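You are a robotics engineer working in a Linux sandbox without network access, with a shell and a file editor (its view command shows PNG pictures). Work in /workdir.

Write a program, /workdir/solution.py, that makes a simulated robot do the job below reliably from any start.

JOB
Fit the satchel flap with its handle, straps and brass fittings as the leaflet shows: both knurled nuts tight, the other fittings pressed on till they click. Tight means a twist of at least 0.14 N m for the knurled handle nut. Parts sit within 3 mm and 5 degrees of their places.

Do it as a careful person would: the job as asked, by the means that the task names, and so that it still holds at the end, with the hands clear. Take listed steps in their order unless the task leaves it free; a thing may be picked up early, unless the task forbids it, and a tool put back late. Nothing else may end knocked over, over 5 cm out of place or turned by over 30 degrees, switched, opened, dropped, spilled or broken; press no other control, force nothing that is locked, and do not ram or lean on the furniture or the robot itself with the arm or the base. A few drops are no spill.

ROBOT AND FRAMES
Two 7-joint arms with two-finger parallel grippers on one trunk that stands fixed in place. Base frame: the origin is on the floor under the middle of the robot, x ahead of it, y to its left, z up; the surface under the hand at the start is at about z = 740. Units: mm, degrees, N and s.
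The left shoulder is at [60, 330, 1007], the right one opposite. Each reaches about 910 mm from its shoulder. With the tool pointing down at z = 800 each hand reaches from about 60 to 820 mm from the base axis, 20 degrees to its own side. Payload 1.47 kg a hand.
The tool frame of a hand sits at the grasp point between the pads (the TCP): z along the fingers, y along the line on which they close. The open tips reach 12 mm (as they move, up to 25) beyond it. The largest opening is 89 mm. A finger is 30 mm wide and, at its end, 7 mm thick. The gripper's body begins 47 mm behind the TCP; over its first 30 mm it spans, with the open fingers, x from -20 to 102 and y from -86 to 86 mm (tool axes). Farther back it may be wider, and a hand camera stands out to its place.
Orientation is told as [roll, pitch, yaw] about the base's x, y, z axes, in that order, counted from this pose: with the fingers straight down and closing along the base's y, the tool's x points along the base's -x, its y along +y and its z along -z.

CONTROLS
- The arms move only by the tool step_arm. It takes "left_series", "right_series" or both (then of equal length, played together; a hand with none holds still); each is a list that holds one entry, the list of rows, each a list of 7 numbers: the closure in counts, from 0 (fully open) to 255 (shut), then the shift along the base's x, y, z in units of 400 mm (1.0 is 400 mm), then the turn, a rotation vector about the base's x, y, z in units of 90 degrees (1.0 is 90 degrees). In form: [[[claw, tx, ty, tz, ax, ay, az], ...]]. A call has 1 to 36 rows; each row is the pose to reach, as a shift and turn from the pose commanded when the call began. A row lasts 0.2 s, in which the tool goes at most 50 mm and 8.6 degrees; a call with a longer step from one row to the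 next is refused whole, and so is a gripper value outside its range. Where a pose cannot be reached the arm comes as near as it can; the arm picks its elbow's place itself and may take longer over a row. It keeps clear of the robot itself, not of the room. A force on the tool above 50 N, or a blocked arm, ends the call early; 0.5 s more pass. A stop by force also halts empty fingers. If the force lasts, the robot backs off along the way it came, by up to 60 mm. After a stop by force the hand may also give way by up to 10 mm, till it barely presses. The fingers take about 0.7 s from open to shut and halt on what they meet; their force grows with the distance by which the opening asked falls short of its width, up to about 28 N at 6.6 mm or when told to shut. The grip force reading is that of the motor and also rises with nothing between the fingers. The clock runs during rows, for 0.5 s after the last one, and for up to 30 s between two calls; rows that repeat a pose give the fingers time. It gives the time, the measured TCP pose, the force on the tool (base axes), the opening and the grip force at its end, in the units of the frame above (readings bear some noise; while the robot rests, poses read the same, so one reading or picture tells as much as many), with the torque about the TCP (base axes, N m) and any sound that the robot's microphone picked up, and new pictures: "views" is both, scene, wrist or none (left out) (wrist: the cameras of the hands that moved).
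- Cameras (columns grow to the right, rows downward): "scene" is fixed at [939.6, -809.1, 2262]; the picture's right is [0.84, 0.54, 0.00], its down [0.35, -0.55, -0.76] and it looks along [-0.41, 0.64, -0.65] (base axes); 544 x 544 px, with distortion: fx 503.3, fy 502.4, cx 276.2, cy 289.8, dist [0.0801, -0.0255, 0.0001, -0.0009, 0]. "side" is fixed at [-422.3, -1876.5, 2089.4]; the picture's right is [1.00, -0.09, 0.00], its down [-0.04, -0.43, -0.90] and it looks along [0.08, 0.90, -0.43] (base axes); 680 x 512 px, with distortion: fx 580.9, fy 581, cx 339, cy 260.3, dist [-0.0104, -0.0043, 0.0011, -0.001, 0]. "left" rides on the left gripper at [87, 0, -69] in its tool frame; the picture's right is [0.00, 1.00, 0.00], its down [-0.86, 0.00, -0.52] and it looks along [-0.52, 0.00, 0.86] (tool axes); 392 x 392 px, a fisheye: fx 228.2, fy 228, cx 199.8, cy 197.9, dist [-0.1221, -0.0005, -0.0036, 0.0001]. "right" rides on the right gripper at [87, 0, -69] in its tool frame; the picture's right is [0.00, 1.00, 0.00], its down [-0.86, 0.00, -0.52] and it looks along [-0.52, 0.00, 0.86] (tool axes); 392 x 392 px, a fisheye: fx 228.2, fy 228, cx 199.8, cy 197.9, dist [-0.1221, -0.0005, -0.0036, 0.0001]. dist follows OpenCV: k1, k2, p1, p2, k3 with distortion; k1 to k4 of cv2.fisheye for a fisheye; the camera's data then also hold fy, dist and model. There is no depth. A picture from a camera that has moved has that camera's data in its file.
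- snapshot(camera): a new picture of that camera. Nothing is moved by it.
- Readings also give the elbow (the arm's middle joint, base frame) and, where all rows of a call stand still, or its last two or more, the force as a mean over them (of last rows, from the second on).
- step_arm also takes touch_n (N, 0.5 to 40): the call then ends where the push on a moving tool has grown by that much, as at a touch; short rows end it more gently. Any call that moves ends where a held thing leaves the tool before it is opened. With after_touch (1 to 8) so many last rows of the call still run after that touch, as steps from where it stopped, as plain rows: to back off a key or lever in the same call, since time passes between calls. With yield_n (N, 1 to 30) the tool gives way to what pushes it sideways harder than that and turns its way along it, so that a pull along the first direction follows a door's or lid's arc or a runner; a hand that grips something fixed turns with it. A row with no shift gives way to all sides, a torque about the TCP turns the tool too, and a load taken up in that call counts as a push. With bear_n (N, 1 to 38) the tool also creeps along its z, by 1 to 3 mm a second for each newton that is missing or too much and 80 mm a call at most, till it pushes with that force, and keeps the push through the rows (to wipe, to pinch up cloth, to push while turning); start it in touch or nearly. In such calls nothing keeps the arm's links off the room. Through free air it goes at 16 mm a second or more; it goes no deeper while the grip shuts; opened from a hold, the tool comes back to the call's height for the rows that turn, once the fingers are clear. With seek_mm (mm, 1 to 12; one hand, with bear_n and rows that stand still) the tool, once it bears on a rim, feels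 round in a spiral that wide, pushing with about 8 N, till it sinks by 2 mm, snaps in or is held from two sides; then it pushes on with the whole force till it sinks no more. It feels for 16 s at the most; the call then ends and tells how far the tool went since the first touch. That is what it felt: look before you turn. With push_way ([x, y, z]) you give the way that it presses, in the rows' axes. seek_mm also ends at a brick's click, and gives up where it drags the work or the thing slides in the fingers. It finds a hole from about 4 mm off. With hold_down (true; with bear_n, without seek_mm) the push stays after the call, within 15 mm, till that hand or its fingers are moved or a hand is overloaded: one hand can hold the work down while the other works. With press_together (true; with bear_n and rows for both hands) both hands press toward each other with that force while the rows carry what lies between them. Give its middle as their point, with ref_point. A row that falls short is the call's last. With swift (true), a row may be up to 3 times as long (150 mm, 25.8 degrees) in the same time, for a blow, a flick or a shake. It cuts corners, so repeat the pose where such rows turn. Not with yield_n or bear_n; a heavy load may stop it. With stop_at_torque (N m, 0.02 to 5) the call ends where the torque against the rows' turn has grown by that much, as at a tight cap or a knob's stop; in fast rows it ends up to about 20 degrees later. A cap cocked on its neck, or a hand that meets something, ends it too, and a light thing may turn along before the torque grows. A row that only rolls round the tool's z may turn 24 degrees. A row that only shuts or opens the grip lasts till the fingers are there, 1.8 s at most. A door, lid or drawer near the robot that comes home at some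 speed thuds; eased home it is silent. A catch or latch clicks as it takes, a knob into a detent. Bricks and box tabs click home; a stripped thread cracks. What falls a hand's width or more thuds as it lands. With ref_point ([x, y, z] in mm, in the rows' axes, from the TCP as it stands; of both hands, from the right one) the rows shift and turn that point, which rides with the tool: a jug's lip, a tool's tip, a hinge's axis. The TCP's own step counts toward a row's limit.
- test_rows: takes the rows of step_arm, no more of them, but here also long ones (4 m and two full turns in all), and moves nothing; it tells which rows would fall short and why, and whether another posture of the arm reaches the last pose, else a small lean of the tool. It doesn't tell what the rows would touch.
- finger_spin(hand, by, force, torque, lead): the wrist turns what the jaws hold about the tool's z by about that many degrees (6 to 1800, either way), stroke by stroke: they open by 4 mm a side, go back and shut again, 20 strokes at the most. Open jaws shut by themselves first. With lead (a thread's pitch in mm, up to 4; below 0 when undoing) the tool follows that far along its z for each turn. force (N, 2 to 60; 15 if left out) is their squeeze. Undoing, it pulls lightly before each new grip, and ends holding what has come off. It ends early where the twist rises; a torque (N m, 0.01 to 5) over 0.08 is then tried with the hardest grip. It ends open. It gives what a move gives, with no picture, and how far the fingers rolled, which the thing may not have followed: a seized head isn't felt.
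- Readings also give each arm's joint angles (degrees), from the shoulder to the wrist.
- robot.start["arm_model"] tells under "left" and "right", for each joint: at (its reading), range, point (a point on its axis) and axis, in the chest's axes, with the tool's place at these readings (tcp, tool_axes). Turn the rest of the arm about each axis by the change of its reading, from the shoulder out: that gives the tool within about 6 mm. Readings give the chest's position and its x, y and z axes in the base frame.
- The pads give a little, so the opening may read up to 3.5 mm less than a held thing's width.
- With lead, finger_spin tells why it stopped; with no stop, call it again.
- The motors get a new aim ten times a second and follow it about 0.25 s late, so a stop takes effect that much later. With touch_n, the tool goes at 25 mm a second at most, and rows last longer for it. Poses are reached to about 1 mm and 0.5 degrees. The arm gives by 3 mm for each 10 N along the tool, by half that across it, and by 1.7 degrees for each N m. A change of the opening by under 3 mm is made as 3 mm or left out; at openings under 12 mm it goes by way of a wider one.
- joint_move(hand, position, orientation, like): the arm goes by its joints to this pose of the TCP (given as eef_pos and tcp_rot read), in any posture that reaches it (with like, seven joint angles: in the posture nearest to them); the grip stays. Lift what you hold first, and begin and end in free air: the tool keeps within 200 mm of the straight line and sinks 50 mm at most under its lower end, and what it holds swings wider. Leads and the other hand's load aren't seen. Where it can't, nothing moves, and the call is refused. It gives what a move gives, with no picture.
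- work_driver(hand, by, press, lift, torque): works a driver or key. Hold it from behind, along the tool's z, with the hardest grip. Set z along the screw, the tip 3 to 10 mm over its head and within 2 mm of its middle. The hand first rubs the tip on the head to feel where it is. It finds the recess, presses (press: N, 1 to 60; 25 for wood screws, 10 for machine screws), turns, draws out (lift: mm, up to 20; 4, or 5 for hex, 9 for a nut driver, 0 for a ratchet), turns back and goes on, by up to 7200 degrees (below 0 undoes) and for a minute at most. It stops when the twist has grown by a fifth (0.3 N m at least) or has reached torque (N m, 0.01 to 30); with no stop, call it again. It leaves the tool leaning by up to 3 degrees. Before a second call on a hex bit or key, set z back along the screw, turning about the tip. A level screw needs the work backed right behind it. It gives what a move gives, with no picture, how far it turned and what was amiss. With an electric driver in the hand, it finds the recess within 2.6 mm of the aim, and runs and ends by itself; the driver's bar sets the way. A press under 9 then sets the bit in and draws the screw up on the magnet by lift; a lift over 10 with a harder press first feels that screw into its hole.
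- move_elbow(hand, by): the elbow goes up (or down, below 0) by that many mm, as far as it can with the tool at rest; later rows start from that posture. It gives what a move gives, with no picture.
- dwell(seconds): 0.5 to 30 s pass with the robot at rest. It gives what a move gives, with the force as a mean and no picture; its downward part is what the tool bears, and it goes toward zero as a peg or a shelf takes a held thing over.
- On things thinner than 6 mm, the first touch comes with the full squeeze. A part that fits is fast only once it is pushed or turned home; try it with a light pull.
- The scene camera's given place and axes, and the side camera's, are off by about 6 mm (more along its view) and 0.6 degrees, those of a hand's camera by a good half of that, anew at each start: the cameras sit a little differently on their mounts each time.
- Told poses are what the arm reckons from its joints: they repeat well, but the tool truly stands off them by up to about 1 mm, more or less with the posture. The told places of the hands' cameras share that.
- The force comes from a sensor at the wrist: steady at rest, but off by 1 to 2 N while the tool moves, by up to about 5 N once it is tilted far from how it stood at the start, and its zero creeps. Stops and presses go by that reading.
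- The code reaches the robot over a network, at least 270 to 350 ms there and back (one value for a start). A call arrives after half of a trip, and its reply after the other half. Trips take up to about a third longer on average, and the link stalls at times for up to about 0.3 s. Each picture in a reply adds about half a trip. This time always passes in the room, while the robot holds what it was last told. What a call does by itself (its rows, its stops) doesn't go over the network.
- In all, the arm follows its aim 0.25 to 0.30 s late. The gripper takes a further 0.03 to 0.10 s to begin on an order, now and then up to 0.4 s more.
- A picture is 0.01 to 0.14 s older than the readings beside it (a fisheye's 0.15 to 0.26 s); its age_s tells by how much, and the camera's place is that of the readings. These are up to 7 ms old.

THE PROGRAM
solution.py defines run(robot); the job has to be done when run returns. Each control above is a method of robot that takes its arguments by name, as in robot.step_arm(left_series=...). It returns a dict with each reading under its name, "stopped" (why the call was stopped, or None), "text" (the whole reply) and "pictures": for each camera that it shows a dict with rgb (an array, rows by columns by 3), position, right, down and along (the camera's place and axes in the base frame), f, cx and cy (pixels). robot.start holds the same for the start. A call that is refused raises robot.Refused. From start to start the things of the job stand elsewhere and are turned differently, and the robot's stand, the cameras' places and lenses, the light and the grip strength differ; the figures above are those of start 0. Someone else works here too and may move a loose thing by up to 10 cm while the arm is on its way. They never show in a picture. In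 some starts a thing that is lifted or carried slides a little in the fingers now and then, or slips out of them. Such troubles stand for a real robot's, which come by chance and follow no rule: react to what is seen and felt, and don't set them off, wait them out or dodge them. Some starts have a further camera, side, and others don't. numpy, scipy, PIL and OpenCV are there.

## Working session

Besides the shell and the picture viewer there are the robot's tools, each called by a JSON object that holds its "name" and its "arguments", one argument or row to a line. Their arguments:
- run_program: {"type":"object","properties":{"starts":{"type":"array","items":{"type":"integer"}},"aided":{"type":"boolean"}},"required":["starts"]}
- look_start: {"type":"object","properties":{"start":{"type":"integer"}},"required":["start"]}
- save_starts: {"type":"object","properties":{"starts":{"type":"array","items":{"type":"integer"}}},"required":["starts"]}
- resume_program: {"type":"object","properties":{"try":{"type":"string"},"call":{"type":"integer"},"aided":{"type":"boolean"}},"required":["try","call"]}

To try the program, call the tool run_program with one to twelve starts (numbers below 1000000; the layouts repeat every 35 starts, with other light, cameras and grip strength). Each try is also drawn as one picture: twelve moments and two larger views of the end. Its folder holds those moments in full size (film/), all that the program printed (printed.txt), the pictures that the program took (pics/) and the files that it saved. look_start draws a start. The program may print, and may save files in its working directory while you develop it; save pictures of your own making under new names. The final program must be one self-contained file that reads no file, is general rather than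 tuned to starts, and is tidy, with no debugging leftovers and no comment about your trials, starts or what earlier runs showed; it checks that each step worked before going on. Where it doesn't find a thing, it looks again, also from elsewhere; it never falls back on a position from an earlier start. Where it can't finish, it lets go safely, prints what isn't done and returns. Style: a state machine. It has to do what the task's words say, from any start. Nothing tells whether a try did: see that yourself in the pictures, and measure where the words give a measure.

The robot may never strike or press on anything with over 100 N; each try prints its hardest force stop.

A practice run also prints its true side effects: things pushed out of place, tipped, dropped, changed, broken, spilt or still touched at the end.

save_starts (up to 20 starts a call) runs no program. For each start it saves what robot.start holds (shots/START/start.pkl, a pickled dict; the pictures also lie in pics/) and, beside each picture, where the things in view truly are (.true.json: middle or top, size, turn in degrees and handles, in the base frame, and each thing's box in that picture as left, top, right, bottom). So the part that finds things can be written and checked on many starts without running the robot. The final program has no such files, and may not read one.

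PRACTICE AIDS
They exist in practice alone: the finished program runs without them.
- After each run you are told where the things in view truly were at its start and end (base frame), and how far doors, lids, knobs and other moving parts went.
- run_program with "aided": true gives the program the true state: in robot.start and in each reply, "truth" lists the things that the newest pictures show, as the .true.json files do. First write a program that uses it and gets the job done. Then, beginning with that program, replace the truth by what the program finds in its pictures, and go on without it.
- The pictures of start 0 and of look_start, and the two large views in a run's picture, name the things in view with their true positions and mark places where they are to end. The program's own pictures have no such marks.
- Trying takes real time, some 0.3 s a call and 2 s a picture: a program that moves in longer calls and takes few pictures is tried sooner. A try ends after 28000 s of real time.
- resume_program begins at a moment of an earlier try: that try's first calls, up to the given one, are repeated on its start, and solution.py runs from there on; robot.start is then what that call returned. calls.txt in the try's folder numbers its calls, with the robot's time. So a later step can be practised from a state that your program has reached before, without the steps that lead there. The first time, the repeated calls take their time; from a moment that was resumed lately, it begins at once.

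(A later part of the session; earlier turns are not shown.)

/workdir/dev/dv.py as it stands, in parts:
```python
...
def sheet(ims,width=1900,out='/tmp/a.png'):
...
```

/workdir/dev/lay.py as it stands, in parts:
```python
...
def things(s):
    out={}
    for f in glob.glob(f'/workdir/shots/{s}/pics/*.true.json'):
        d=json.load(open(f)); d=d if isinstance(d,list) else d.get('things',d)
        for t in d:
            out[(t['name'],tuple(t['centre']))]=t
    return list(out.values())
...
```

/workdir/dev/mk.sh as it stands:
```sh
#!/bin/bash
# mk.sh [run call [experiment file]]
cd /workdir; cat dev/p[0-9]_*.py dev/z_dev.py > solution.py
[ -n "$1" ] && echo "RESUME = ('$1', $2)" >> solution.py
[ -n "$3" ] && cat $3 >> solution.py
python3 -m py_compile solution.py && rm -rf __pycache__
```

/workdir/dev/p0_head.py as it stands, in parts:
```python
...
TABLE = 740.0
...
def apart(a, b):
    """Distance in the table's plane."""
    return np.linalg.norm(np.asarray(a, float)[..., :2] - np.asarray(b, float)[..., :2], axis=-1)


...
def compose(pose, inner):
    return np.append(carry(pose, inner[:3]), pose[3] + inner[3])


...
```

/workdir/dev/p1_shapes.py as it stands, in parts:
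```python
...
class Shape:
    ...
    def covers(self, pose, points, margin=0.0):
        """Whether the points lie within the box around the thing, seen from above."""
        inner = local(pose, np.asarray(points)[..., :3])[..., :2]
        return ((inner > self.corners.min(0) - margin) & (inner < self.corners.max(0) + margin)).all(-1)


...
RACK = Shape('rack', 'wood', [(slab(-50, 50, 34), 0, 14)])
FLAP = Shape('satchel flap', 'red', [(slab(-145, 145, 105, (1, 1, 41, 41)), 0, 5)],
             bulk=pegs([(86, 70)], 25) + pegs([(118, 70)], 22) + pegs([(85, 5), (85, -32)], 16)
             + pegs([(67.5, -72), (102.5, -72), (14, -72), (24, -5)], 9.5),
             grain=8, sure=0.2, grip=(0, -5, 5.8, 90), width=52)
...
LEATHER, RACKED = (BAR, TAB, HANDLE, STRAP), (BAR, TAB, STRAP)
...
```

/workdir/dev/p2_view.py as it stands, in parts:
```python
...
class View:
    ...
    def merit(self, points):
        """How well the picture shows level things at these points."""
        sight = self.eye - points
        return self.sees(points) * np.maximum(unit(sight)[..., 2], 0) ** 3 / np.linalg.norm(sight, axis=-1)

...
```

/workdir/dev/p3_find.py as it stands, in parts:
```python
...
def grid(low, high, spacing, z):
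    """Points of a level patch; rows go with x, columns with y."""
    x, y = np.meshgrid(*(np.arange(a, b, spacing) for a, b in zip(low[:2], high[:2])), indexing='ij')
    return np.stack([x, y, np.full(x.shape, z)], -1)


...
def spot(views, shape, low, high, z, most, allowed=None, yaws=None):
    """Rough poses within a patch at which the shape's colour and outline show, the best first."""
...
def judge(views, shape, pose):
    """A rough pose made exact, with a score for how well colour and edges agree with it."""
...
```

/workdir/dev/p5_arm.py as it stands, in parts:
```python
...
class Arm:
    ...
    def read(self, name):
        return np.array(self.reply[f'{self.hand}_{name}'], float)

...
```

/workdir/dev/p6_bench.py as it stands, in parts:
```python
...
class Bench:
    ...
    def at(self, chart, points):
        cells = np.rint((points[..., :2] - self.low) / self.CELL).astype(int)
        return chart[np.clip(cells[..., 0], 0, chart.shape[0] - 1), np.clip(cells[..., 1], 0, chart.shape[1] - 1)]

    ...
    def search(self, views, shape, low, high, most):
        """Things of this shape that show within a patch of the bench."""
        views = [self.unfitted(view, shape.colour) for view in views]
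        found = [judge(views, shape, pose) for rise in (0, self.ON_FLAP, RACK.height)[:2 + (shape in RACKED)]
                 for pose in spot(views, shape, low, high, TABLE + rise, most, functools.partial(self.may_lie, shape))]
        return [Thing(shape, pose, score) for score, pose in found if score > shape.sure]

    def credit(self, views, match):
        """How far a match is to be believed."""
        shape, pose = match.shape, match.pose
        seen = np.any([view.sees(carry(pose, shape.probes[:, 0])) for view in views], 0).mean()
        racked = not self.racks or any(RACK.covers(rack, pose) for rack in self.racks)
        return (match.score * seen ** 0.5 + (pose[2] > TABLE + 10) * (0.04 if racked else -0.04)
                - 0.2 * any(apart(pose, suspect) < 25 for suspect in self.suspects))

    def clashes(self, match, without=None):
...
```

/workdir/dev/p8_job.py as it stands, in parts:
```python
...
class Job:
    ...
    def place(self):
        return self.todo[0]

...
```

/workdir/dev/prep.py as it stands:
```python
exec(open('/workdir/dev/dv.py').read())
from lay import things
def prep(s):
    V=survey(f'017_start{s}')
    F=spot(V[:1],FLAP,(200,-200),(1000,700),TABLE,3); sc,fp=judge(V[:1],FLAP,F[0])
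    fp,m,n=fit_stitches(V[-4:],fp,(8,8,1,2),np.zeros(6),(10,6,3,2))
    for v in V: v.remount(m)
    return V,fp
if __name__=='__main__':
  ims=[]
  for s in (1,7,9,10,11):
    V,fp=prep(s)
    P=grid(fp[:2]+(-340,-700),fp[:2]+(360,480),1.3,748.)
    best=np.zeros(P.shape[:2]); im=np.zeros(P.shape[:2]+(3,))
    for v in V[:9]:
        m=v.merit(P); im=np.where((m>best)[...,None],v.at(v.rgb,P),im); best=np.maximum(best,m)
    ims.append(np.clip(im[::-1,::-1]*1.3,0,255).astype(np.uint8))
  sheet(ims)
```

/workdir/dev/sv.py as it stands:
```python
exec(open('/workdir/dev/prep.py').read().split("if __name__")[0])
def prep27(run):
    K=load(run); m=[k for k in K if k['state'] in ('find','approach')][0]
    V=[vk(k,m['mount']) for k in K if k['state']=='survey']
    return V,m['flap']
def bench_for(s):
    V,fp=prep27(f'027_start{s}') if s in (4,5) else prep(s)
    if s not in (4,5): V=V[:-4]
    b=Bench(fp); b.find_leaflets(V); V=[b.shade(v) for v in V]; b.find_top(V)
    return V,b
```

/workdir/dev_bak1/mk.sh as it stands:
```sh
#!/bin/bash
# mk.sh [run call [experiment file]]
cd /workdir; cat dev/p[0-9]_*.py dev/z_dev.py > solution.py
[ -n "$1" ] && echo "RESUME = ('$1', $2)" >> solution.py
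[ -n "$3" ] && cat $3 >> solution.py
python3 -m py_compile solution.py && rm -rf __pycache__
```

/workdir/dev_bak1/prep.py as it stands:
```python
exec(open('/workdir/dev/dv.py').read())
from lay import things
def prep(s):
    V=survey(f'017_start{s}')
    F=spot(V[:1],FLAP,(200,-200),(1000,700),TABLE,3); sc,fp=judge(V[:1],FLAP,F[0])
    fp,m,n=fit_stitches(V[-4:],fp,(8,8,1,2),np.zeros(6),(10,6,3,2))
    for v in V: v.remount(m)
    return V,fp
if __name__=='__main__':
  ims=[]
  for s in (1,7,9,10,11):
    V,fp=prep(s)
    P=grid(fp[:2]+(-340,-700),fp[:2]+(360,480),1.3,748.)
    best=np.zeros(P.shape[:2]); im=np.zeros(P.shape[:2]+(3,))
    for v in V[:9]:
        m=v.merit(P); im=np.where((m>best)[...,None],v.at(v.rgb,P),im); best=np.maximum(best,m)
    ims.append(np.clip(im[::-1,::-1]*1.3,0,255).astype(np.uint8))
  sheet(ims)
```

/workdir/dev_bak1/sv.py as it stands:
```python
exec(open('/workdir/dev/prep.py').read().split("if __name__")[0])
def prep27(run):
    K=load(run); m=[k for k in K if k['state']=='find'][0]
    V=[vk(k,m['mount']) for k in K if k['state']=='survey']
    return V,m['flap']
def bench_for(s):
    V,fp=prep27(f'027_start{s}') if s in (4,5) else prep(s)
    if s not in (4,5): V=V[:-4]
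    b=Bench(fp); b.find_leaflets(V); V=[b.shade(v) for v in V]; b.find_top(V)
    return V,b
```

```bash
sub(p,"self.hold = relative(arm.stance, self.goal()) * (0, 0, 1, 1) + self.offset()","self.hold = relative(arm.stance, self.goal()) * (1, 0, 1, 0) - (0, 0, 0, self.move.grasp.side)")
sub(p,"[self.stance_holding(turn) for turn in turned(pose, np.linspace(0, low - high, 24))],\n                           stop_at_torque=0.08)","list(map(self.stance_holding, turned(pose, np.linspace(0, low - high, 24)))),\n                           stop_at_torque=0.08)")
p='/workdir/dev/z_dev.py'
sub(p,"if isinstance(o, (Place, Move)):","if isinstance(o, (Place, Move, Grasp)):")
sub(p,"if p[0] in ('Place', 'Move'):","if p[0] in ('Place', 'Move', 'Grasp'):")
sub(p,"if name == 'find' and self.move and self.thing: note('  move', round(self.move.cost), self.move.arm.hand, self.move.side, self.move.pitch, 'ferry' if self.ferrying else '',","if name == 'approach' and self.move and self.thing: note('  move', round(self.move.cost), self.move.arm.hand, *np.round(self.move.grasp), 'ferry' if self.move.ferry else '',")
sub(p,"""    if T:
        c = j.held_pose() if j.hold is not None else j.thing.pose
        t = min(T, key=lambda t: apart(t['centre'], c))
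""","""    c = T and (j.held_pose() if j.hold is not None else j.thing.pose)
    t = T and min(T, key=lambda t: apart(t['centre'], c))
    if T and apart(t['centre'], c) < 150:
""")
sub('/workdir/dev/sv.py',"k['state']=='find'","k['state'] in ('find','approach')")
E
grep -n "flap\[:2\], TABLE" dev/p6_bench.py; dev/mk.sh; cat > /tmp/a.py <<'E'
import sys; sys.path.insert(0,'/workdir/dev')
exec(open('/workdir/dev/sv.py').read())
for s in (4,5,1,7,9,10,11):
    V,b=bench_for(s); b.flap[2]=TABLE; t=time.time(); b.find_parts(V,PLACES)
    print(s,round(time.time()-t,1),len(b.loose),' '.join(f'{t.shape.name.split()[-1][:3]}({t.pose[0]:.0f},{t.pose[1]:.0f},{t.pose[2]-740:.0f}){t.score:.2f}' for t in b.loose))
# false matches on the assembled flap
K=load('027_start4'); V,b=bench_for(4)
for i in (36,40,43,46,49,52):
    k=K[i]; v=vk(k); b.flap=np.r_[k['flap'][:2],TABLE,k['flap'][3]]; b.fitted=PLACES[:k['place']+(k['state']=='verify')]
    print(i,k['state'],len(b.fitted),[(sh.name.split()[-1],local(b.flap,m.pose[:3]).round().tolist(),round(float(m.score),2)) for sh in LARGEST_FIRST[1:] for m in b.search([v],sh,b.flap-170,b.flap+170,10) if FLAP.covers(b.flap,m.pose,30)])
E
python3 /tmp/a.py
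```

```text
46:        return compose(np.r_[self.flap[:2], TABLE, self.flap[3]], np.array(place.pose, float))
50:        return ([(FLAP, np.r_[self.flap[:2], TABLE, self.flap[3]])] + [(RACK, pose) for pose in self.racks]
4 30.9 18 bar(622,531,14)0.37 han(438,311,0)0.48 str(634,591,14)0.38 str(641,650,14)0.37 tab(651,-16,14)0.50 tab(640,44,14)0.49 fra(742,-48,0)0.62 loc(413,-181,0)0.53 kee(540,-2,0)0.61 kee(664,-145,0)0.46 nut(414,-73,0)0.64 nut(489,-200,0)0.59 cap(480,-39,0)0.52 cap(430,63,0)0.51 cap(556,-78,0)0.49 cap(522,54,0)0.46 cap(373,379,0)0.41 cap(380,160,0)0.41
5 31.4 17 bar(511,533,14)0.29 han(377,320,0)0.43 str(537,651,14)0.43 str(524,592,14)0.42 tab(612,69,14)0.44 tab(625,10,14)0.41 fra(709,-149,0)0.54 loc(341,91,0)0.52 kee(456,-136,0)0.55 kee(516,-184,0)0.45 nut(456,13,0)0.58 nut(431,-41,0)0.55 cap(418,-87,0)0.47 cap(487,-40,0)0.47 cap(511,54,0)0.46 cap(390,104,0)0.44 cap(391,163,0)0.40
1 30.4 18 bar(636,522,14)0.35 han(462,321,0)0.41 str(658,640,14)0.47 str(650,581,14)0.39 tab(717,63,14)0.44 tab(725,3,14)0.44 fra(552,-141,0)0.57 loc(507,0,0)0.55 kee(502,126,0)0.56 kee(676,-115,0)0.55 nut(627,-186,0)0.55 nut(878,-52,0)0.46 cap(423,128,0)0.50 cap(504,161,0)0.48 cap(630,45,0)0.47 cap(548,-212,0)0.45 cap(626,114,0)0.45 cap(757,-52,0)0.39
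7 26.9 18 bar(548,468,14)0.26 han(447,261,0)0.40 str(548,589,14)0.42 str(549,529,14)0.42 tab(829,106,14)0.38 tab(832,47,14)0.36 fra(676,-54,0)0.56 loc(455,-52,0)0.54 kee(651,41,0)0.53 kee(859,-36,0)0.36 nut(681,-129,0)0.54 nut(725,140,0)0.50 cap(620,-241,0)0.46 cap(397,221,0)0.43 cap(704,59,0)0.43 cap(641,86,0)0.41 cap(424,-123,0)0.41 cap(435,85,0)0.41
9 26.1 18 bar(481,449,14)0.26 han(228,272,0)0.35 str(482,510,14)0.42 str(483,571,0)0.35 tab(421,-84,14)0.39 tab(400,-28,14)0.35 fra(310,-228,0)0.53 loc(470,-147,0)0.54 kee(299,-110,0)0.53 kee(268,100,0)0.52 nut(437,38,0)0.56 nut(263,48,0)0.53 cap(230,-135,0)0.45 cap(480,-244,0)0.42 cap(401,-234,0)0.42 cap(535,-54,0)0.42 cap(357,-144,0)0.41 cap(215,41,0)0.40
10 26.1 18 bar(560,490,14)0.34 han(442,278,0)0.42 str(592,541,14)0.39 str(622,592,14)0.34 tab(652,-45,14)0.46 tab(668,-103,14)0.44 fra(411,-281,0)0.58 loc(792,-205,0)0.40 kee(448,7,0)0.58 kee(720,107,0)0.52 nut(531,-44,0)0.59 nut(550,-129,0)0.58 cap(604,37,0)0.48 cap(373,180,0)0.47 cap(467,-38,0)0.46 cap(671,27,0)0.46 cap(374,98,0)0.46 cap(461,-173,0)0.44
11 26.7 18 bar(720,584,14)0.32 han(551,423,0)0.40 str(705,643,14)0.40 str(689,701,14)0.40 tab(661,68,14)0.40 tab(695,118,14)0.38 fra(486,117,0)0.54 loc(569,-90,0)0.51 kee(633,-44,0)0.50 kee(832,159,0)0.44 nut(433,387,0)0.53 nut(727,-94,0)0.47 cap(480,315,0)0.42 cap(481,-22,0)0.40 cap(474,270,0)0.40 cap(653,-99,0)0.40 cap(813,-75,0)0.39 cap(504,377,0)0.38
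36 align 7 [('strap', [-84.0, -66.0, 7.0], 0.35), ('tab', [-86.0, -131.0, 0.0], 0.28), ('tab', [-86.0, -8.0, 7.0], 0.3), ('tab', [84.0, -57.0, 7.0], 0.3), ('keeper', [-147.0, 84.0, 7.0], 0.35)]
40 verify 9 []
43 verify 10 []
46 verify 11 [('tab', [-84.0, -22.0, 7.0], 0.35)]
49 verify 12 [('tab', [-86.0, -4.0, 7.0], 0.33)]
52 verify 13 [('tab', [85.0, -28.0, 7.0], 0.3)]
```

```bash
cd /workdir; cat > /tmp/a.py <<'E'
import sys; sys.path.insert(0,'/workdir/dev')
exec(open('/workdir/dev/sv.py').read())
V,b=bench_for(5)
print([(np.round(t['centre'])) for t in things(5) if 'cap' in t['name']])
fp=b.flap; P=grid(fp[:2]+(-340,-700),fp[:2]+(360,480),1.0,744.)
best=np.zeros(P.shape[:2]); im=np.zeros(P.shape[:2]+(3,))
for v in V:
    m=v.merit(P); im=np.where((m>best)[...,None],v.at(v.rgb,P),im); best=np.maximum(best,m)
print(fp)
sheet([np.clip(im[::-1,::-1]*1.3,0,255).astype(np.uint8)])
E
python3 /tmp/a.py; grep parts runs/02[1-7]_start5/log.txt | grep -o 'cap.*' | cut -c1-200
```

```text
[array([324., 307., 745.]), array([390., 104., 745.]), array([391., 164., 745.]), array([511.,  54., 745.]), array([486., -39., 745.])]
[546.52 277.28 739.39 272.22]
cap(418,-87,740):0.46 cap(323,304,740):0.45 cap(486,-41,740):0.44 cap(511,53,740):0.43 cap(391,162,740):0.43 cap(390,103,740):0.42 [546.5 276.5 740.1 272.4] [-4.38  1.47 -3.42 -0.21  0.54 -0.11]
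cap(486,-40,740):0.46 cap(511,53,740):0.44 cap(389,103,740):0.44 cap(418,-88,740):0.44 cap(391,163,740):0.40 cap(463,-267,740):0.32 [546.4 276.4 740.1 272.3] [-3.91  1.25 -3.42 -0.24  0.45 -0.05]
cap(418,-87,740):0.46 cap(486,-41,740):0.46 cap(511,53,740):0.46 cap(389,103,740):0.44 cap(390,163,740):0.42 [546.4 276.4 740.3 272.3] [-4.    1.17 -3.51 -0.27  0.48 -0.08]
cap(418,-87,740):0.47 cap(487,-40,740):0.47 cap(511,54,740):0.46 cap(390,104,740):0.44 cap(391,163,740):0.40 [546.5 277.3 739.4 272.2] [-4.08  1.13 -2.87 -0.25  0.49 -0.03]
```

View /tmp/a.png

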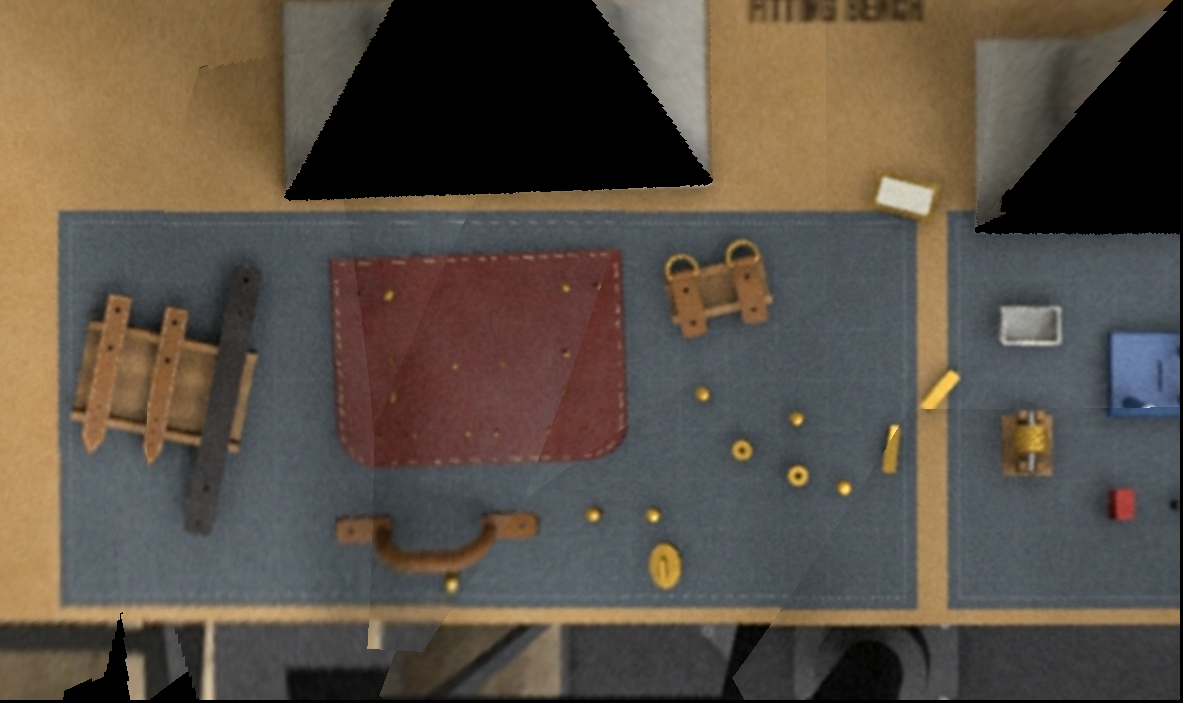

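```bash
cd /workdir; python3 - <<'E'
def sub(path, a, b):
    s=open(path).read(); assert a in s, (path,a); open(path,'w').write(s.replace(a,b))
p='dev/p6_bench.py'
sub(p,"compose(np.r_[self.flap[:2], TABLE, self.flap[3]], np.array(place.pose, float))","compose(self.flap, np.array(place.pose, float))")
sub(p,"""        return ([(FLAP, np.r_[self.flap[:2], TABLE, self.flap[3]])] + [(RACK, pose) for pose in self.racks]
""","""        return ([(FLAP, self.flap)] + [(RACK, pose) for pose in self.racks]
""")
sub(p,"""        found = [judge(views, shape, pose) for rise in (0, self.ON_FLAP, RACK.height)[:2 + (shape in RACKED)]
                 for pose in spot(views, shape, low, high, TABLE + rise, most, functools.partial(self.may_lie, shape))]
""","""        patches = [(low, high, TABLE + rise) for rise in (0, RACK.height)[:1 + (shape in RACKED)]]
        patches.append((np.maximum(low[:2], self.flap[:2] - 180), np.minimum(high[:2], self.flap[:2] + 180),
                        TABLE + self.ON_FLAP))
        found = [judge(views, shape, pose) for patch in patches if (patch[1] - patch[0])[:2].min() > 20
                 for pose in spot(views, shape, *patch, most, functools.partial(self.may_lie, shape))]
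""")
sub(p,"""        racked = not self.racks or any(RACK.covers(rack, pose) for rack in self.racks)
        return (match.score * seen ** 0.5 + (pose[2] > TABLE + 10) * (0.04 if racked else -0.04)
                - 0.2 * any(apart(pose, suspect) < 25 for suspect in self.suspects))
""","""        racked = pose[2] > TABLE + 10 and (not self.racks or any(RACK.covers(rack, pose, 30) for rack in self.racks))
        return match.score * seen + 0.08 * racked - 0.2 * any(apart(pose, suspect) < 25 for suspect in self.suspects)
""")
E
cat > dev/lg.sh <<'E'
#!/bin/bash
# lg.sh run-dir-suffix [full]
d=$(ls -d /workdir/runs/$1* | tail -1); echo "== $d"; cat $d/printed.txt | uniq -c | head -30
if [ -n "$2" ]; then grep -v -E '^(CHOOSE|PICK|VERIFY|SEAT|SNAP|SCREW|stroke|  view [0-9]*$|  flap)' $d/log.txt | sed 's/ real [0-9]*//; s/  */ /g; s/; the commanded pose is now the measured one//' | cut -c1-170
else grep -E 'TROUBLE|GAP|^END|Error|^tight|ferry|mount|^seek|press False|!.*(stopped|thud|crack)' $d/log.txt | grep -v 'sank and bears' | sed 's/ real [0-9]*//; s/  */ /g; s/; the commanded pose is now the measured one//' | cut -c1-170; fi
E
chmod +x dev/lg.sh; dev/mk.sh
```

```text
(no output)
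```

{"name": "run_program", "arguments": {
  "starts": [0,1,9,5],
  "aided": true
}}

```text
start 0: the program ran to its end; ended at 1152 s after 443 calls; force stops 0; side effects: none; picture: runs/028_start0/film.png
truly, at the start (base frame, mm): satchel flap middle [705.0, 327.0, 753.0], turned -92.0 degrees; handle bar middle [668.0, 582.0, 756.0], turned -27.0 degrees; pointed strap middle [696.0, 635.0, 756.0], turned -117.0 degrees; pointed strap middle [724.0, 688.0, 756.0], turned -117.0 degrees; ring tab middle [772.0, 74.0, 758.0], turned 15.0 degrees; ring tab middle [787.0, 16.0, 758.0], turned 15.0 degrees; rolled handle middle [469.0, 365.0, 765.0], turned 77.0 degrees; knurled handle nut middle [681.0, 18.0, 748.0], turned -6.0 degrees; strap keeper middle [522.0, 156.0, 744.0], turned -16.0 degrees; knurled handle nut middle [576.0, 113.0, 748.0], turned -29.0 degrees; strap keeper middle [552.0, -18.0, 744.0], turned 101.0 degrees; rivet cap middle [592.0, -144.0, 745.0], turned -18.0 degrees; rivet cap middle [514.0, 235.0, 745.0], turned -162.0 degrees; rivet cap middle [558.0, -171.0, 745.0], turned 103.0 degrees; rivet cap middle [500.0, 90.0, 745.0], turned 18.0 degrees; oval turn lock middle [608.0, 52.0, 749.0], turned 110.0 degrees
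truly, at the end (base frame, mm): satchel flap middle [676.0, 324.0, 753.0], turned -92.0 degrees; handle bar middle [747.0, 322.0, 747.0], turned 88.0 degrees; pointed strap middle [615.0, 241.0, 747.0], turned -92.0 degrees; pointed strap middle [621.0, 410.0, 747.0], turned -91.0 degrees; ring tab middle [742.0, 208.0, 753.0], turned -91.0 degrees; ring tab middle [751.0, 436.0, 753.0], turned 88.0 degrees; rolled handle middle [746.0, 323.0, 778.0], turned 88.0 degrees; knurled handle nut middle [749.0, 408.0, 765.0], turned -33.0 degrees; strap keeper middle [602.0, 241.0, 750.0], turned -92.0 degrees; knurled handle nut middle [744.0, 236.0, 765.0], turned 51.0 degrees; strap keeper middle [607.0, 411.0, 750.0], turned -91.0 degrees; rivet cap middle [684.0, 409.0, 754.0], turned 38.0 degrees; rivet cap middle [743.0, 204.0, 758.0], turned 109.0 degrees; rivet cap middle [642.0, 240.0, 754.0], turned 151.0 degrees; rivet cap middle [647.0, 410.0, 754.0], turned 132.0 degrees; rivet cap middle [750.0, 440.0, 758.0], turned 136.0 degrees
pick: the fingers did not close on the knurled handle nut

start 1: the program ran to its end; ended at 1201 s after 445 calls; force stops 0; side effects: none; picture: runs/028_start1/film.png
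truly, at the start (base frame, mm): satchel flap middle [648.0, 294.0, 753.0], turned -91.0 degrees; handle bar middle [636.0, 522.0, 756.0], turned -10.0 degrees; pointed strap middle [647.0, 581.0, 756.0], turned -100.0 degrees; pointed strap middle [657.0, 640.0, 756.0], turned -100.0 degrees; ring tab middle [716.0, 63.0, 758.0], turned 8.0 degrees; ring tab middle [724.0, 3.0, 758.0], turned 8.0 degrees; rolled handle middle [462.0, 321.0, 765.0], turned 86.0 degrees; knurled handle nut middle [627.0, -186.0, 748.0], turned -162.0 degrees; strap keeper middle [501.0, 127.0, 744.0], turned -177.0 degrees; knurled handle nut middle [877.0, -52.0, 748.0], turned -97.0 degrees; strap keeper middle [676.0, -114.0, 744.0], turned 32.0 degrees; rivet cap middle [422.0, 129.0, 745.0], turned 38.0 degrees; rivet cap middle [547.0, -212.0, 745.0], turned 119.0 degrees; rivet cap middle [503.0, 161.0, 745.0], turned 12.0 degrees; oval turn lock middle [506.0, 1.0, 749.0], turned -95.0 degrees; name card frame middle [552.0, -141.0, 744.0], turned -3.0 degrees
truly, at the end (base frame, mm): satchel flap middle [646.0, 301.0, 753.0], turned -91.0 degrees; handle bar middle [716.0, 300.0, 747.0], turned -91.0 degrees; pointed strap middle [586.0, 217.0, 747.0], turned -90.0 degrees; pointed strap middle [589.0, 386.0, 747.0], turned -91.0 degrees; ring tab middle [713.0, 186.0, 753.0], turned -91.0 degrees; ring tab middle [719.0, 414.0, 753.0], turned 89.0 degrees; rolled handle middle [715.0, 300.0, 778.0], turned -91.0 degrees; knurled handle nut middle [714.0, 214.0, 765.0], turned -37.0 degrees; strap keeper middle [572.0, 218.0, 750.0], turned 88.0 degrees; knurled handle nut middle [718.0, 386.0, 765.0], turned -48.0 degrees; strap keeper middle [576.0, 388.0, 750.0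], turned 90.0 degrees; rivet cap middle [616.0, 387.0, 754.0], turned 155.0 degrees; rivet cap middle [714.0, 182.0, 758.0], turned -23.0 degrees; rivet cap middle [718.0, 418.0, 758.0], turned 56.0 degrees; rivet cap middle [649.0, 216.0, 754.0], turned -134.0 degrees; rivet cap middle [612.0, 217.0, 754.0], turned -125.0 degrees

start 9: the program ran to its end; ended at 198 s after 62 calls; force stops 0; side effects: none; picture: runs/028_start9/film.png
truly, at the start (base frame, mm): satchel flap middle [414.0, 229.0, 753.0], turned -84.0 degrees; handle bar middle [480.0, 449.0, 756.0], turned 0.0 degrees; pointed strap middle [481.0, 509.0, 756.0], turned -90.0 degrees; pointed strap middle [481.0, 569.0, 756.0], turned -90.0 degrees; ring tab middle [399.0, -28.0, 758.0], turned 21.0 degrees; ring tab middle [421.0, -84.0, 758.0], turned 21.0 degrees; rolled handle middle [228.0, 272.0, 765.0], turned 74.0 degrees; knurled handle nut middle [263.0, 49.0, 748.0], turned 23.0 degrees; strap keeper middle [299.0, -109.0, 744.0], turned 169.0 degrees; knurled handle nut middle [436.0, 38.0, 748.0], turned 5.0 degrees; strap keeper middle [267.0, 101.0, 744.0], turned -90.0 degrees; rivet cap middle [481.0, -242.0, 745.0], turned -29.0 degrees; rivet cap middle [357.0, -143.0, 745.0], turned 56.0 degrees; rivet cap middle [230.0, -134.0, 745.0], turned -147.0 degrees; rivet cap middle [215.0, 42.0, 745.0], turned -91.0 degrees; rivet cap middle [400.0, -233.0, 745.0], turned 137.0 degrees
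truly, at the end (base frame, mm): satchel flap middle [414.0, 229.0, 753.0], turned -84.0 degrees; handle bar middle [520.0, 464.0, 756.0], turned 16.0 degrees; pointed strap middle [481.0, 509.0, 756.0], turned -90.0 degrees; pointed strap middle [481.0, 569.0, 756.0], turned -90.0 degrees; ring tab middle [399.0, -28.0, 758.0], turned 21.0 degrees; ring tab middle [421.0, -84.0, 758.0], turned 21.0 degrees; rolled handle middle [228.0, 272.0, 765.0], turned 74.0 degrees; knurled handle nut middle [263.0, 49.0, 748.0], turned 23.0 degrees; strap keeper middle [299.0, -109.0, 744.0], turned 169.0 degrees; knurled handle nut middle [436.0, 38.0, 748.0], turned 5.0 degrees; strap keeper middle [267.0, 101.0, 744.0], turned -90.0 degrees; rivet cap middle [481.0, -242.0, 745.0], turned -29.0 degrees; rivet cap middle [400.0, -233.0, 745.0], turned 137.0 degrees; rivet cap middle [535.0, -52.0, 745.0], turned 88.0 degrees; oval turn lock middle [470.0, -146.0, 749.0], turned 2.0 degrees; name card frame middle [310.0, -227.0, 744.0], turned 92.0 degrees
align: the flap is not to be seen
recover: there is no room for the handle bar
recover: there is no room for the handle bar
recover: there is no room for the handle bar
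recover: there is no room for the handle bar
recover: there is no room for the handle bar
recover: there is no room for the handle bar
recover: there is no room for the handle bar
recover: there is no room for the handle bar
recover: there is no room for the handle bar
recover: there is no room for the handle bar
recover: there is no room for the handle bar
recover: there is no room for the handle bar
recover: there is no room for the handle bar
not done: handle bar
not done: ring tab
not done: ring tab
not done: rolled handle
not done: knurled handle nut
not done: knurled handle nut
not done: pointed strap
not done: pointed strap
not done: rivet cap
not done: rivet cap
not done: rivet cap
not done: rivet cap
not done: rivet cap
not done: rivet cap
not done: strap keeper
not done: strap keeper
not done: name card frame
not done: oval turn lock

start 5: the program ran to its end; ended at 916 s after 335 calls; force stops 0; side effects: none; picture: runs/028_start5/film.png
truly, at the start (base frame, mm): satchel flap middle [546.0, 278.0, 753.0], turned -88.0 degrees; handle bar middle [511.0, 534.0, 756.0], turned -11.0 degrees; pointed strap middle [524.0, 592.0, 756.0], turned -101.0 degrees; pointed strap middle [535.0, 651.0, 756.0], turned -101.0 degrees; ring tab middle [611.0, 69.0, 758.0], turned 12.0 degrees; ring tab middle [624.0, 10.0, 758.0], turned 12.0 degrees; rolled handle middle [377.0, 321.0, 765.0], turned 92.0 degrees; knurled handle nut middle [456.0, 14.0, 748.0], turned -108.0 degrees; strap keeper middle [456.0, -135.0, 744.0], turned -7.0 degrees; knurled handle nut middle [431.0, -40.0, 748.0], turned 134.0 degrees; strap keeper middle [515.0, -183.0, 744.0], turned 139.0 degrees; rivet cap middle [324.0, 307.0, 745.0], turned -30.0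 degrees; rivet cap middle [390.0, 104.0, 745.0], turned 8.0 degrees; rivet cap middle [391.0, 164.0, 745.0], turned 38.0 degrees; rivet cap middle [511.0, 54.0, 745.0], turned 131.0 degrees; rivet cap middle [486.0, -39.0, 745.0], turned 60.0 degrees
truly, at the end (base frame, mm): satchel flap middle [544.0, 278.0, 753.0], turned -89.0 degrees; handle bar middle [614.0, 280.0, 747.0], turned -89.0 degrees; pointed strap middle [673.0, 254.0, 746.0], turned -27.0 degrees; pointed strap middle [535.0, 651.0, 756.0], turned -101.0 degrees; ring tab middle [617.0, 165.0, 753.0], turned -89.0 degrees; ring tab middle [613.0, 394.0, 753.0], turned 91.0 degrees; rolled handle middle [615.0, 280.0, 778.0], turned 91.0 degrees; knurled handle nut middle [617.0, 193.0, 765.0], turned -4.0 degrees; strap keeper middle [456.0, -135.0, 744.0], turned -7.0 degrees; knurled handle nut middle [612.0, 365.0, 765.0], turned -64.0 degrees; strap keeper middle [515.0, -183.0, 744.0], turned 139.0 degrees; rivet cap middle [324.0, 307.0, 745.0], turned -30.0 degrees; rivet cap middle [390.0, 104.0, 745.0], turned 8.0 degrees; rivet cap middle [391.0, 164.0, 745.0], turned 38.0 degrees; rivet cap middle [511.0, 54.0, 745.0], turned 131.0 degrees; rivet cap middle [486.0, -39.0, 745.0], turned 60.0 degrees
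align: the part slipped out of the fingers
align: the flap was not where it had been
align: the flap was not where it had been
align: the flap was not where it had been
align: the flap was not where it had been
align: the part slipped out of the fingers
pick: the fingers met something above the pointed strap
pick: the fingers met something above the pointed strap
pick: the fingers met something above the pointed strap
pick: the fingers did not close on the pointed strap
pick: the fingers did not close on the pointed strap
pick: the fingers did not close on the pointed strap
pick: the fingers did not close on the pointed strap
not done: pointed strap
not done: pointed strap
not done: rivet cap
not done: rivet cap
not done: rivet cap
not done: rivet cap
not done: rivet cap
not done: rivet cap
not done: strap keeper
not done: strap keeper
not done: name card frame
not done: oval turn lock
```

```bash
cd /workdir; for s in 0 1 9 5; do dev/lg.sh 028_start$s | grep -v 'not done'; done
```

```text
== /workdir/runs/028_start0
      1 pick: the fingers did not close on the knurled handle nut
 mount [ 0.66 1.95 -2.15 0.09 0.71 -0.39] [705.1 326.7 740.2 268.5] 542
 move 30 left 0.0 20.0 0.0 ferry [643. 102. 740. 320.] [772.6 74.5 754. 15.3] J [ 40. 52. -24.]
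seek [-0.9 0.6 -0.1 0.6 0.3] [-0.6 0. 0.5]
 move 42 left 0.0 28.0 0.0 ferry [657. -38. 740. 320.] [787.2 16.4 754. 14.6] J [ 44. 56. -24.]
seek [-1.6 -1.8 -0.2 0.4 0.2] [-0.1 -0.3 0.6]
 TROUBLE Trouble('the fingers did not close on the knurled handle nut')
tight False [ 0.04 -0.02 0. ] 105
tight False [ 0.06 -0.01 0. ] 105
tight False [ 0.08 -0.06 -0.01] 105
tight False [ 0.08 -0.01 -0.01] 105
tight False [ 0.06 -0.04 0. ] 105
tight False [ 0.08 -0.07 0.02] 105
tight False [0.04 0. 0. ] 105
tight False [ 0.04 -0.03 0. ] 105
tight False [ 0.06 -0.08 0. ] 105
tight False [ 0.06 -0.03 0.01] 105
tight False [0.05 0.01 0.01] 105
tight False [ 0.06 -0.02 0. ] 105
tight False [ 0.04 -0.05 0. ] 105
tight False [ 0.06 -0.01 0.01] 105
tight False [ 0.04 -0.06 0. ] 105
tight False [-0.03 -0.03 0.02] 105
tight False [ 0.02 -0.03 0.01] 105
tight False [ 0.04 -0.06 0.01] 105
tight False [ 0.04 -0.03 -0.01] 105
tight False [ 0.01 -0.01 0.01] 105
tight True [ 0.02 0. -0.12] 73
tight True [ 0. -0.03 -0.06] 24
 move 43 left 0.0 28.0 0.0 ferry [573. 690. 740. 20.] [723.9 688.9 754. 332.7] J [-44. 58. 15.]
 GAP 292 22 [-43.0, 42.0, 11.0] [644.0, 690.0, 796.0]
seek [ 0.5 -0.4 0.5 -0.7 1. ] [2.7 4. 6.3]
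seek [-1.6 0.8 0.8 -0.3 0.5] [-1.7 0.3 2.8]
seek [-0.3 -0.3 -0.2 0.5 0.6] [ 0.1 -0.4 1. ]
seek [ 0.5 1.8 -0.2 -0.2 -0.2] [-0.5 -0.8 0.1]
seek [ 1.3 -2.2 1.2 -0. 0.2] [3.4 0.8 8.1]
END 443 1152.2 1352 todo 0
== /workdir/runs/028_start1
 mount [-2.21 0.73 -8.04 0.07 0.46 0.03] [648. 294. 740. 269.3] 644
 move 12 right 15.0 0.0 0.0 ferry [610. -89. 740. 20.] [ 627.7 -186.9 740. 0. ] J [-46. -13. -3.]
 mount [-0.53 -0.04 -0.59 -0.21 -0.08 -0. ] [648.1 293.8 740. 269.2] 81
 move 12 right 15.0 0.0 0.0 ferry [610. -89. 740. 20.] [ 626.9 -187.6 740. 0. ] J [-27. 44. 52.]
tight False [-0.06 0. -0.01] 105
tight False [-0.03 -0.05 -0.01] 105
tight False [-0.03 -0.02 -0.01] 105
tight False [-0.05 0.04 -0.01] 105
tight False [-0.03 -0.02 -0.02] 105
tight False [-0.05 0.01 -0.01] 105
tight False [-0.03 0.04 -0.01] 105
tight False [-0.07 0. -0.02] 105
tight False [-0.07 0.01 -0.01] 105
tight False [-0.04 -0.05 -0.01] 105
tight False [-0.06 0.03 -0.02] 105
tight False [-0.05 -0.03 -0.01] 105
tight False [-0.08 0.02 -0.02] 105
tight False [-0.06 0.01 -0.03] 105
tight False [-0.03 0.03 -0.03] 105
tight False [-0.1 0.01 -0.01] 105
tight False [-0.08 0.05 -0.01] 105
tight False [-0.03 0.01 -0.02] 105
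tight False [-0.05 0. -0.01] 105
tight False [0.01 0.06 0.02] 105
tight True [-0.07 0.08 -0.03] 68
 move 90 right 15.0 49.0 0.0 ferry [638. -47. 740. 20.] [876.6 -53. 740. 0. ] J [-153. -61. 172.]
tight True [-0.12 0.04 -0.09] 34
seek [-0.2 0.3 -0.3 -0.1 0.5] [0.6 0.7 0.4]
 move 43 left 300.0 28.0 0.0 ferry [638. -47. 740. 20.] [756.6 -52.3 740. 0. ] J [12. 58. 21.]
 move 12 right 0.0 0.0 0.0 ferry [610. -89. 740. 20.] [ 676. -115.6 740. 32.6] J [-12. 56. 50.]
seek [ 0.9 5. 1. -0.2 0.5] [-5.5 -0.5 7.1]
seek [-0.4 0.5 1. -3.9 0.3] [-0.1 -5.1 9.4]
END 445 1200.5 1364 todo 0
== /workdir/runs/028_start9
      1 align: the flap is not to be seen
     13 recover: there is no room for the handle bar
 mount [-0.39 1.04 8.65 -0.63 0.35 0.19] [414. 227.8 740.6 276.2] 490
 TROUBLE Trouble('the flap is not to be seen')
 TROUBLE Trouble('there is no room for the handle bar')
 TROUBLE Trouble('there is no room for the handle bar')
 TROUBLE Trouble('there is no room for the handle bar')
 TROUBLE Trouble('there is no room for the handle bar')
 TROUBLE Trouble('there is no room for the handle bar')
 TROUBLE Trouble('there is no room for the handle bar')
 TROUBLE Trouble('there is no room for the handle bar')
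 TROUBLE Trouble('there is no room for the handle bar')
 TROUBLE Trouble('there is no room for the handle bar')
 TROUBLE Trouble('there is no room for the handle bar')
 TROUBLE Trouble('there is no room for the handle bar')
 TROUBLE Trouble('there is no room for the handle bar')
 TROUBLE Trouble('there is no room for the handle bar')
END 62 197.7 213 todo 18
== /workdir/runs/028_start5
      1 align: the part slipped out of the fingers
      4 align: the flap was not where it had been
      1 align: the part slipped out of the fingers
      3 pick: the fingers met something above the pointed strap
      4 pick: the fingers did not close on the pointed strap
 mount [-4.35 1.05 -2.95 -0.26 0.55 -0.22] [546.7 277.3 739.6 272.4] 644
tight True [ 0.19 0. -0.04] 33
 ! 135 ['stopped in row 9 (left hand): the held thing left the tool']
 TROUBLE Trouble('the part slipped out of the fingers')
tight True [ 0.08 0.05 -0.07] 22
 TROUBLE Trouble('the flap was not where it had been')
 TROUBLE Trouble('the flap was not where it had been')
 TROUBLE Trouble('the flap was not where it had been')
 TROUBLE Trouble('the flap was not where it had been')
 ! 278 ['heard: thud', 'stopped in row 5 (left hand): the held thing left the tool']
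 TROUBLE Trouble('the part slipped out of the fingers')
 TROUBLE Trouble('the fingers met something above the pointed strap')
 TROUBLE Trouble('the fingers met something above the pointed strap')
 TROUBLE Trouble('the fingers met something above the pointed strap')
 mount [-4.33 1.74 -3.82 -0.24 0.53 -0.08] [544.5 277.5 740.6 271.7] 534
 move 255 left 0.0 0.0 0.0 ferry [374. 298. 740. 300.] [649.4 205.9 747. 63.6] J [ 23. 34. -16.]
 TROUBLE Trouble('the fingers did not close on the pointed strap')
 move 239 left 180.0 0.0 -16.0 ferry [374. 228. 740. 240.] [649.8 205.3 747. 63.5] J [ 4. 34. 7.]
 TROUBLE Trouble('the fingers did not close on the pointed strap')
 move 248 left 180 0 54 ferry [388. 298. 740. 260.] [649.1 205.1 747. 63.9] J [ 9. 30. 8.]
 TROUBLE Trouble('the fingers did not close on the pointed strap')
 move 209 left 0 0 -54 ferry [374. 284. 740. 60.] [649.2 206. 747. 63.6] J [ 29. 31. -16.]
 TROUBLE Trouble('the fingers did not close on the pointed strap')
END 335 915.6 937 todo 12
```

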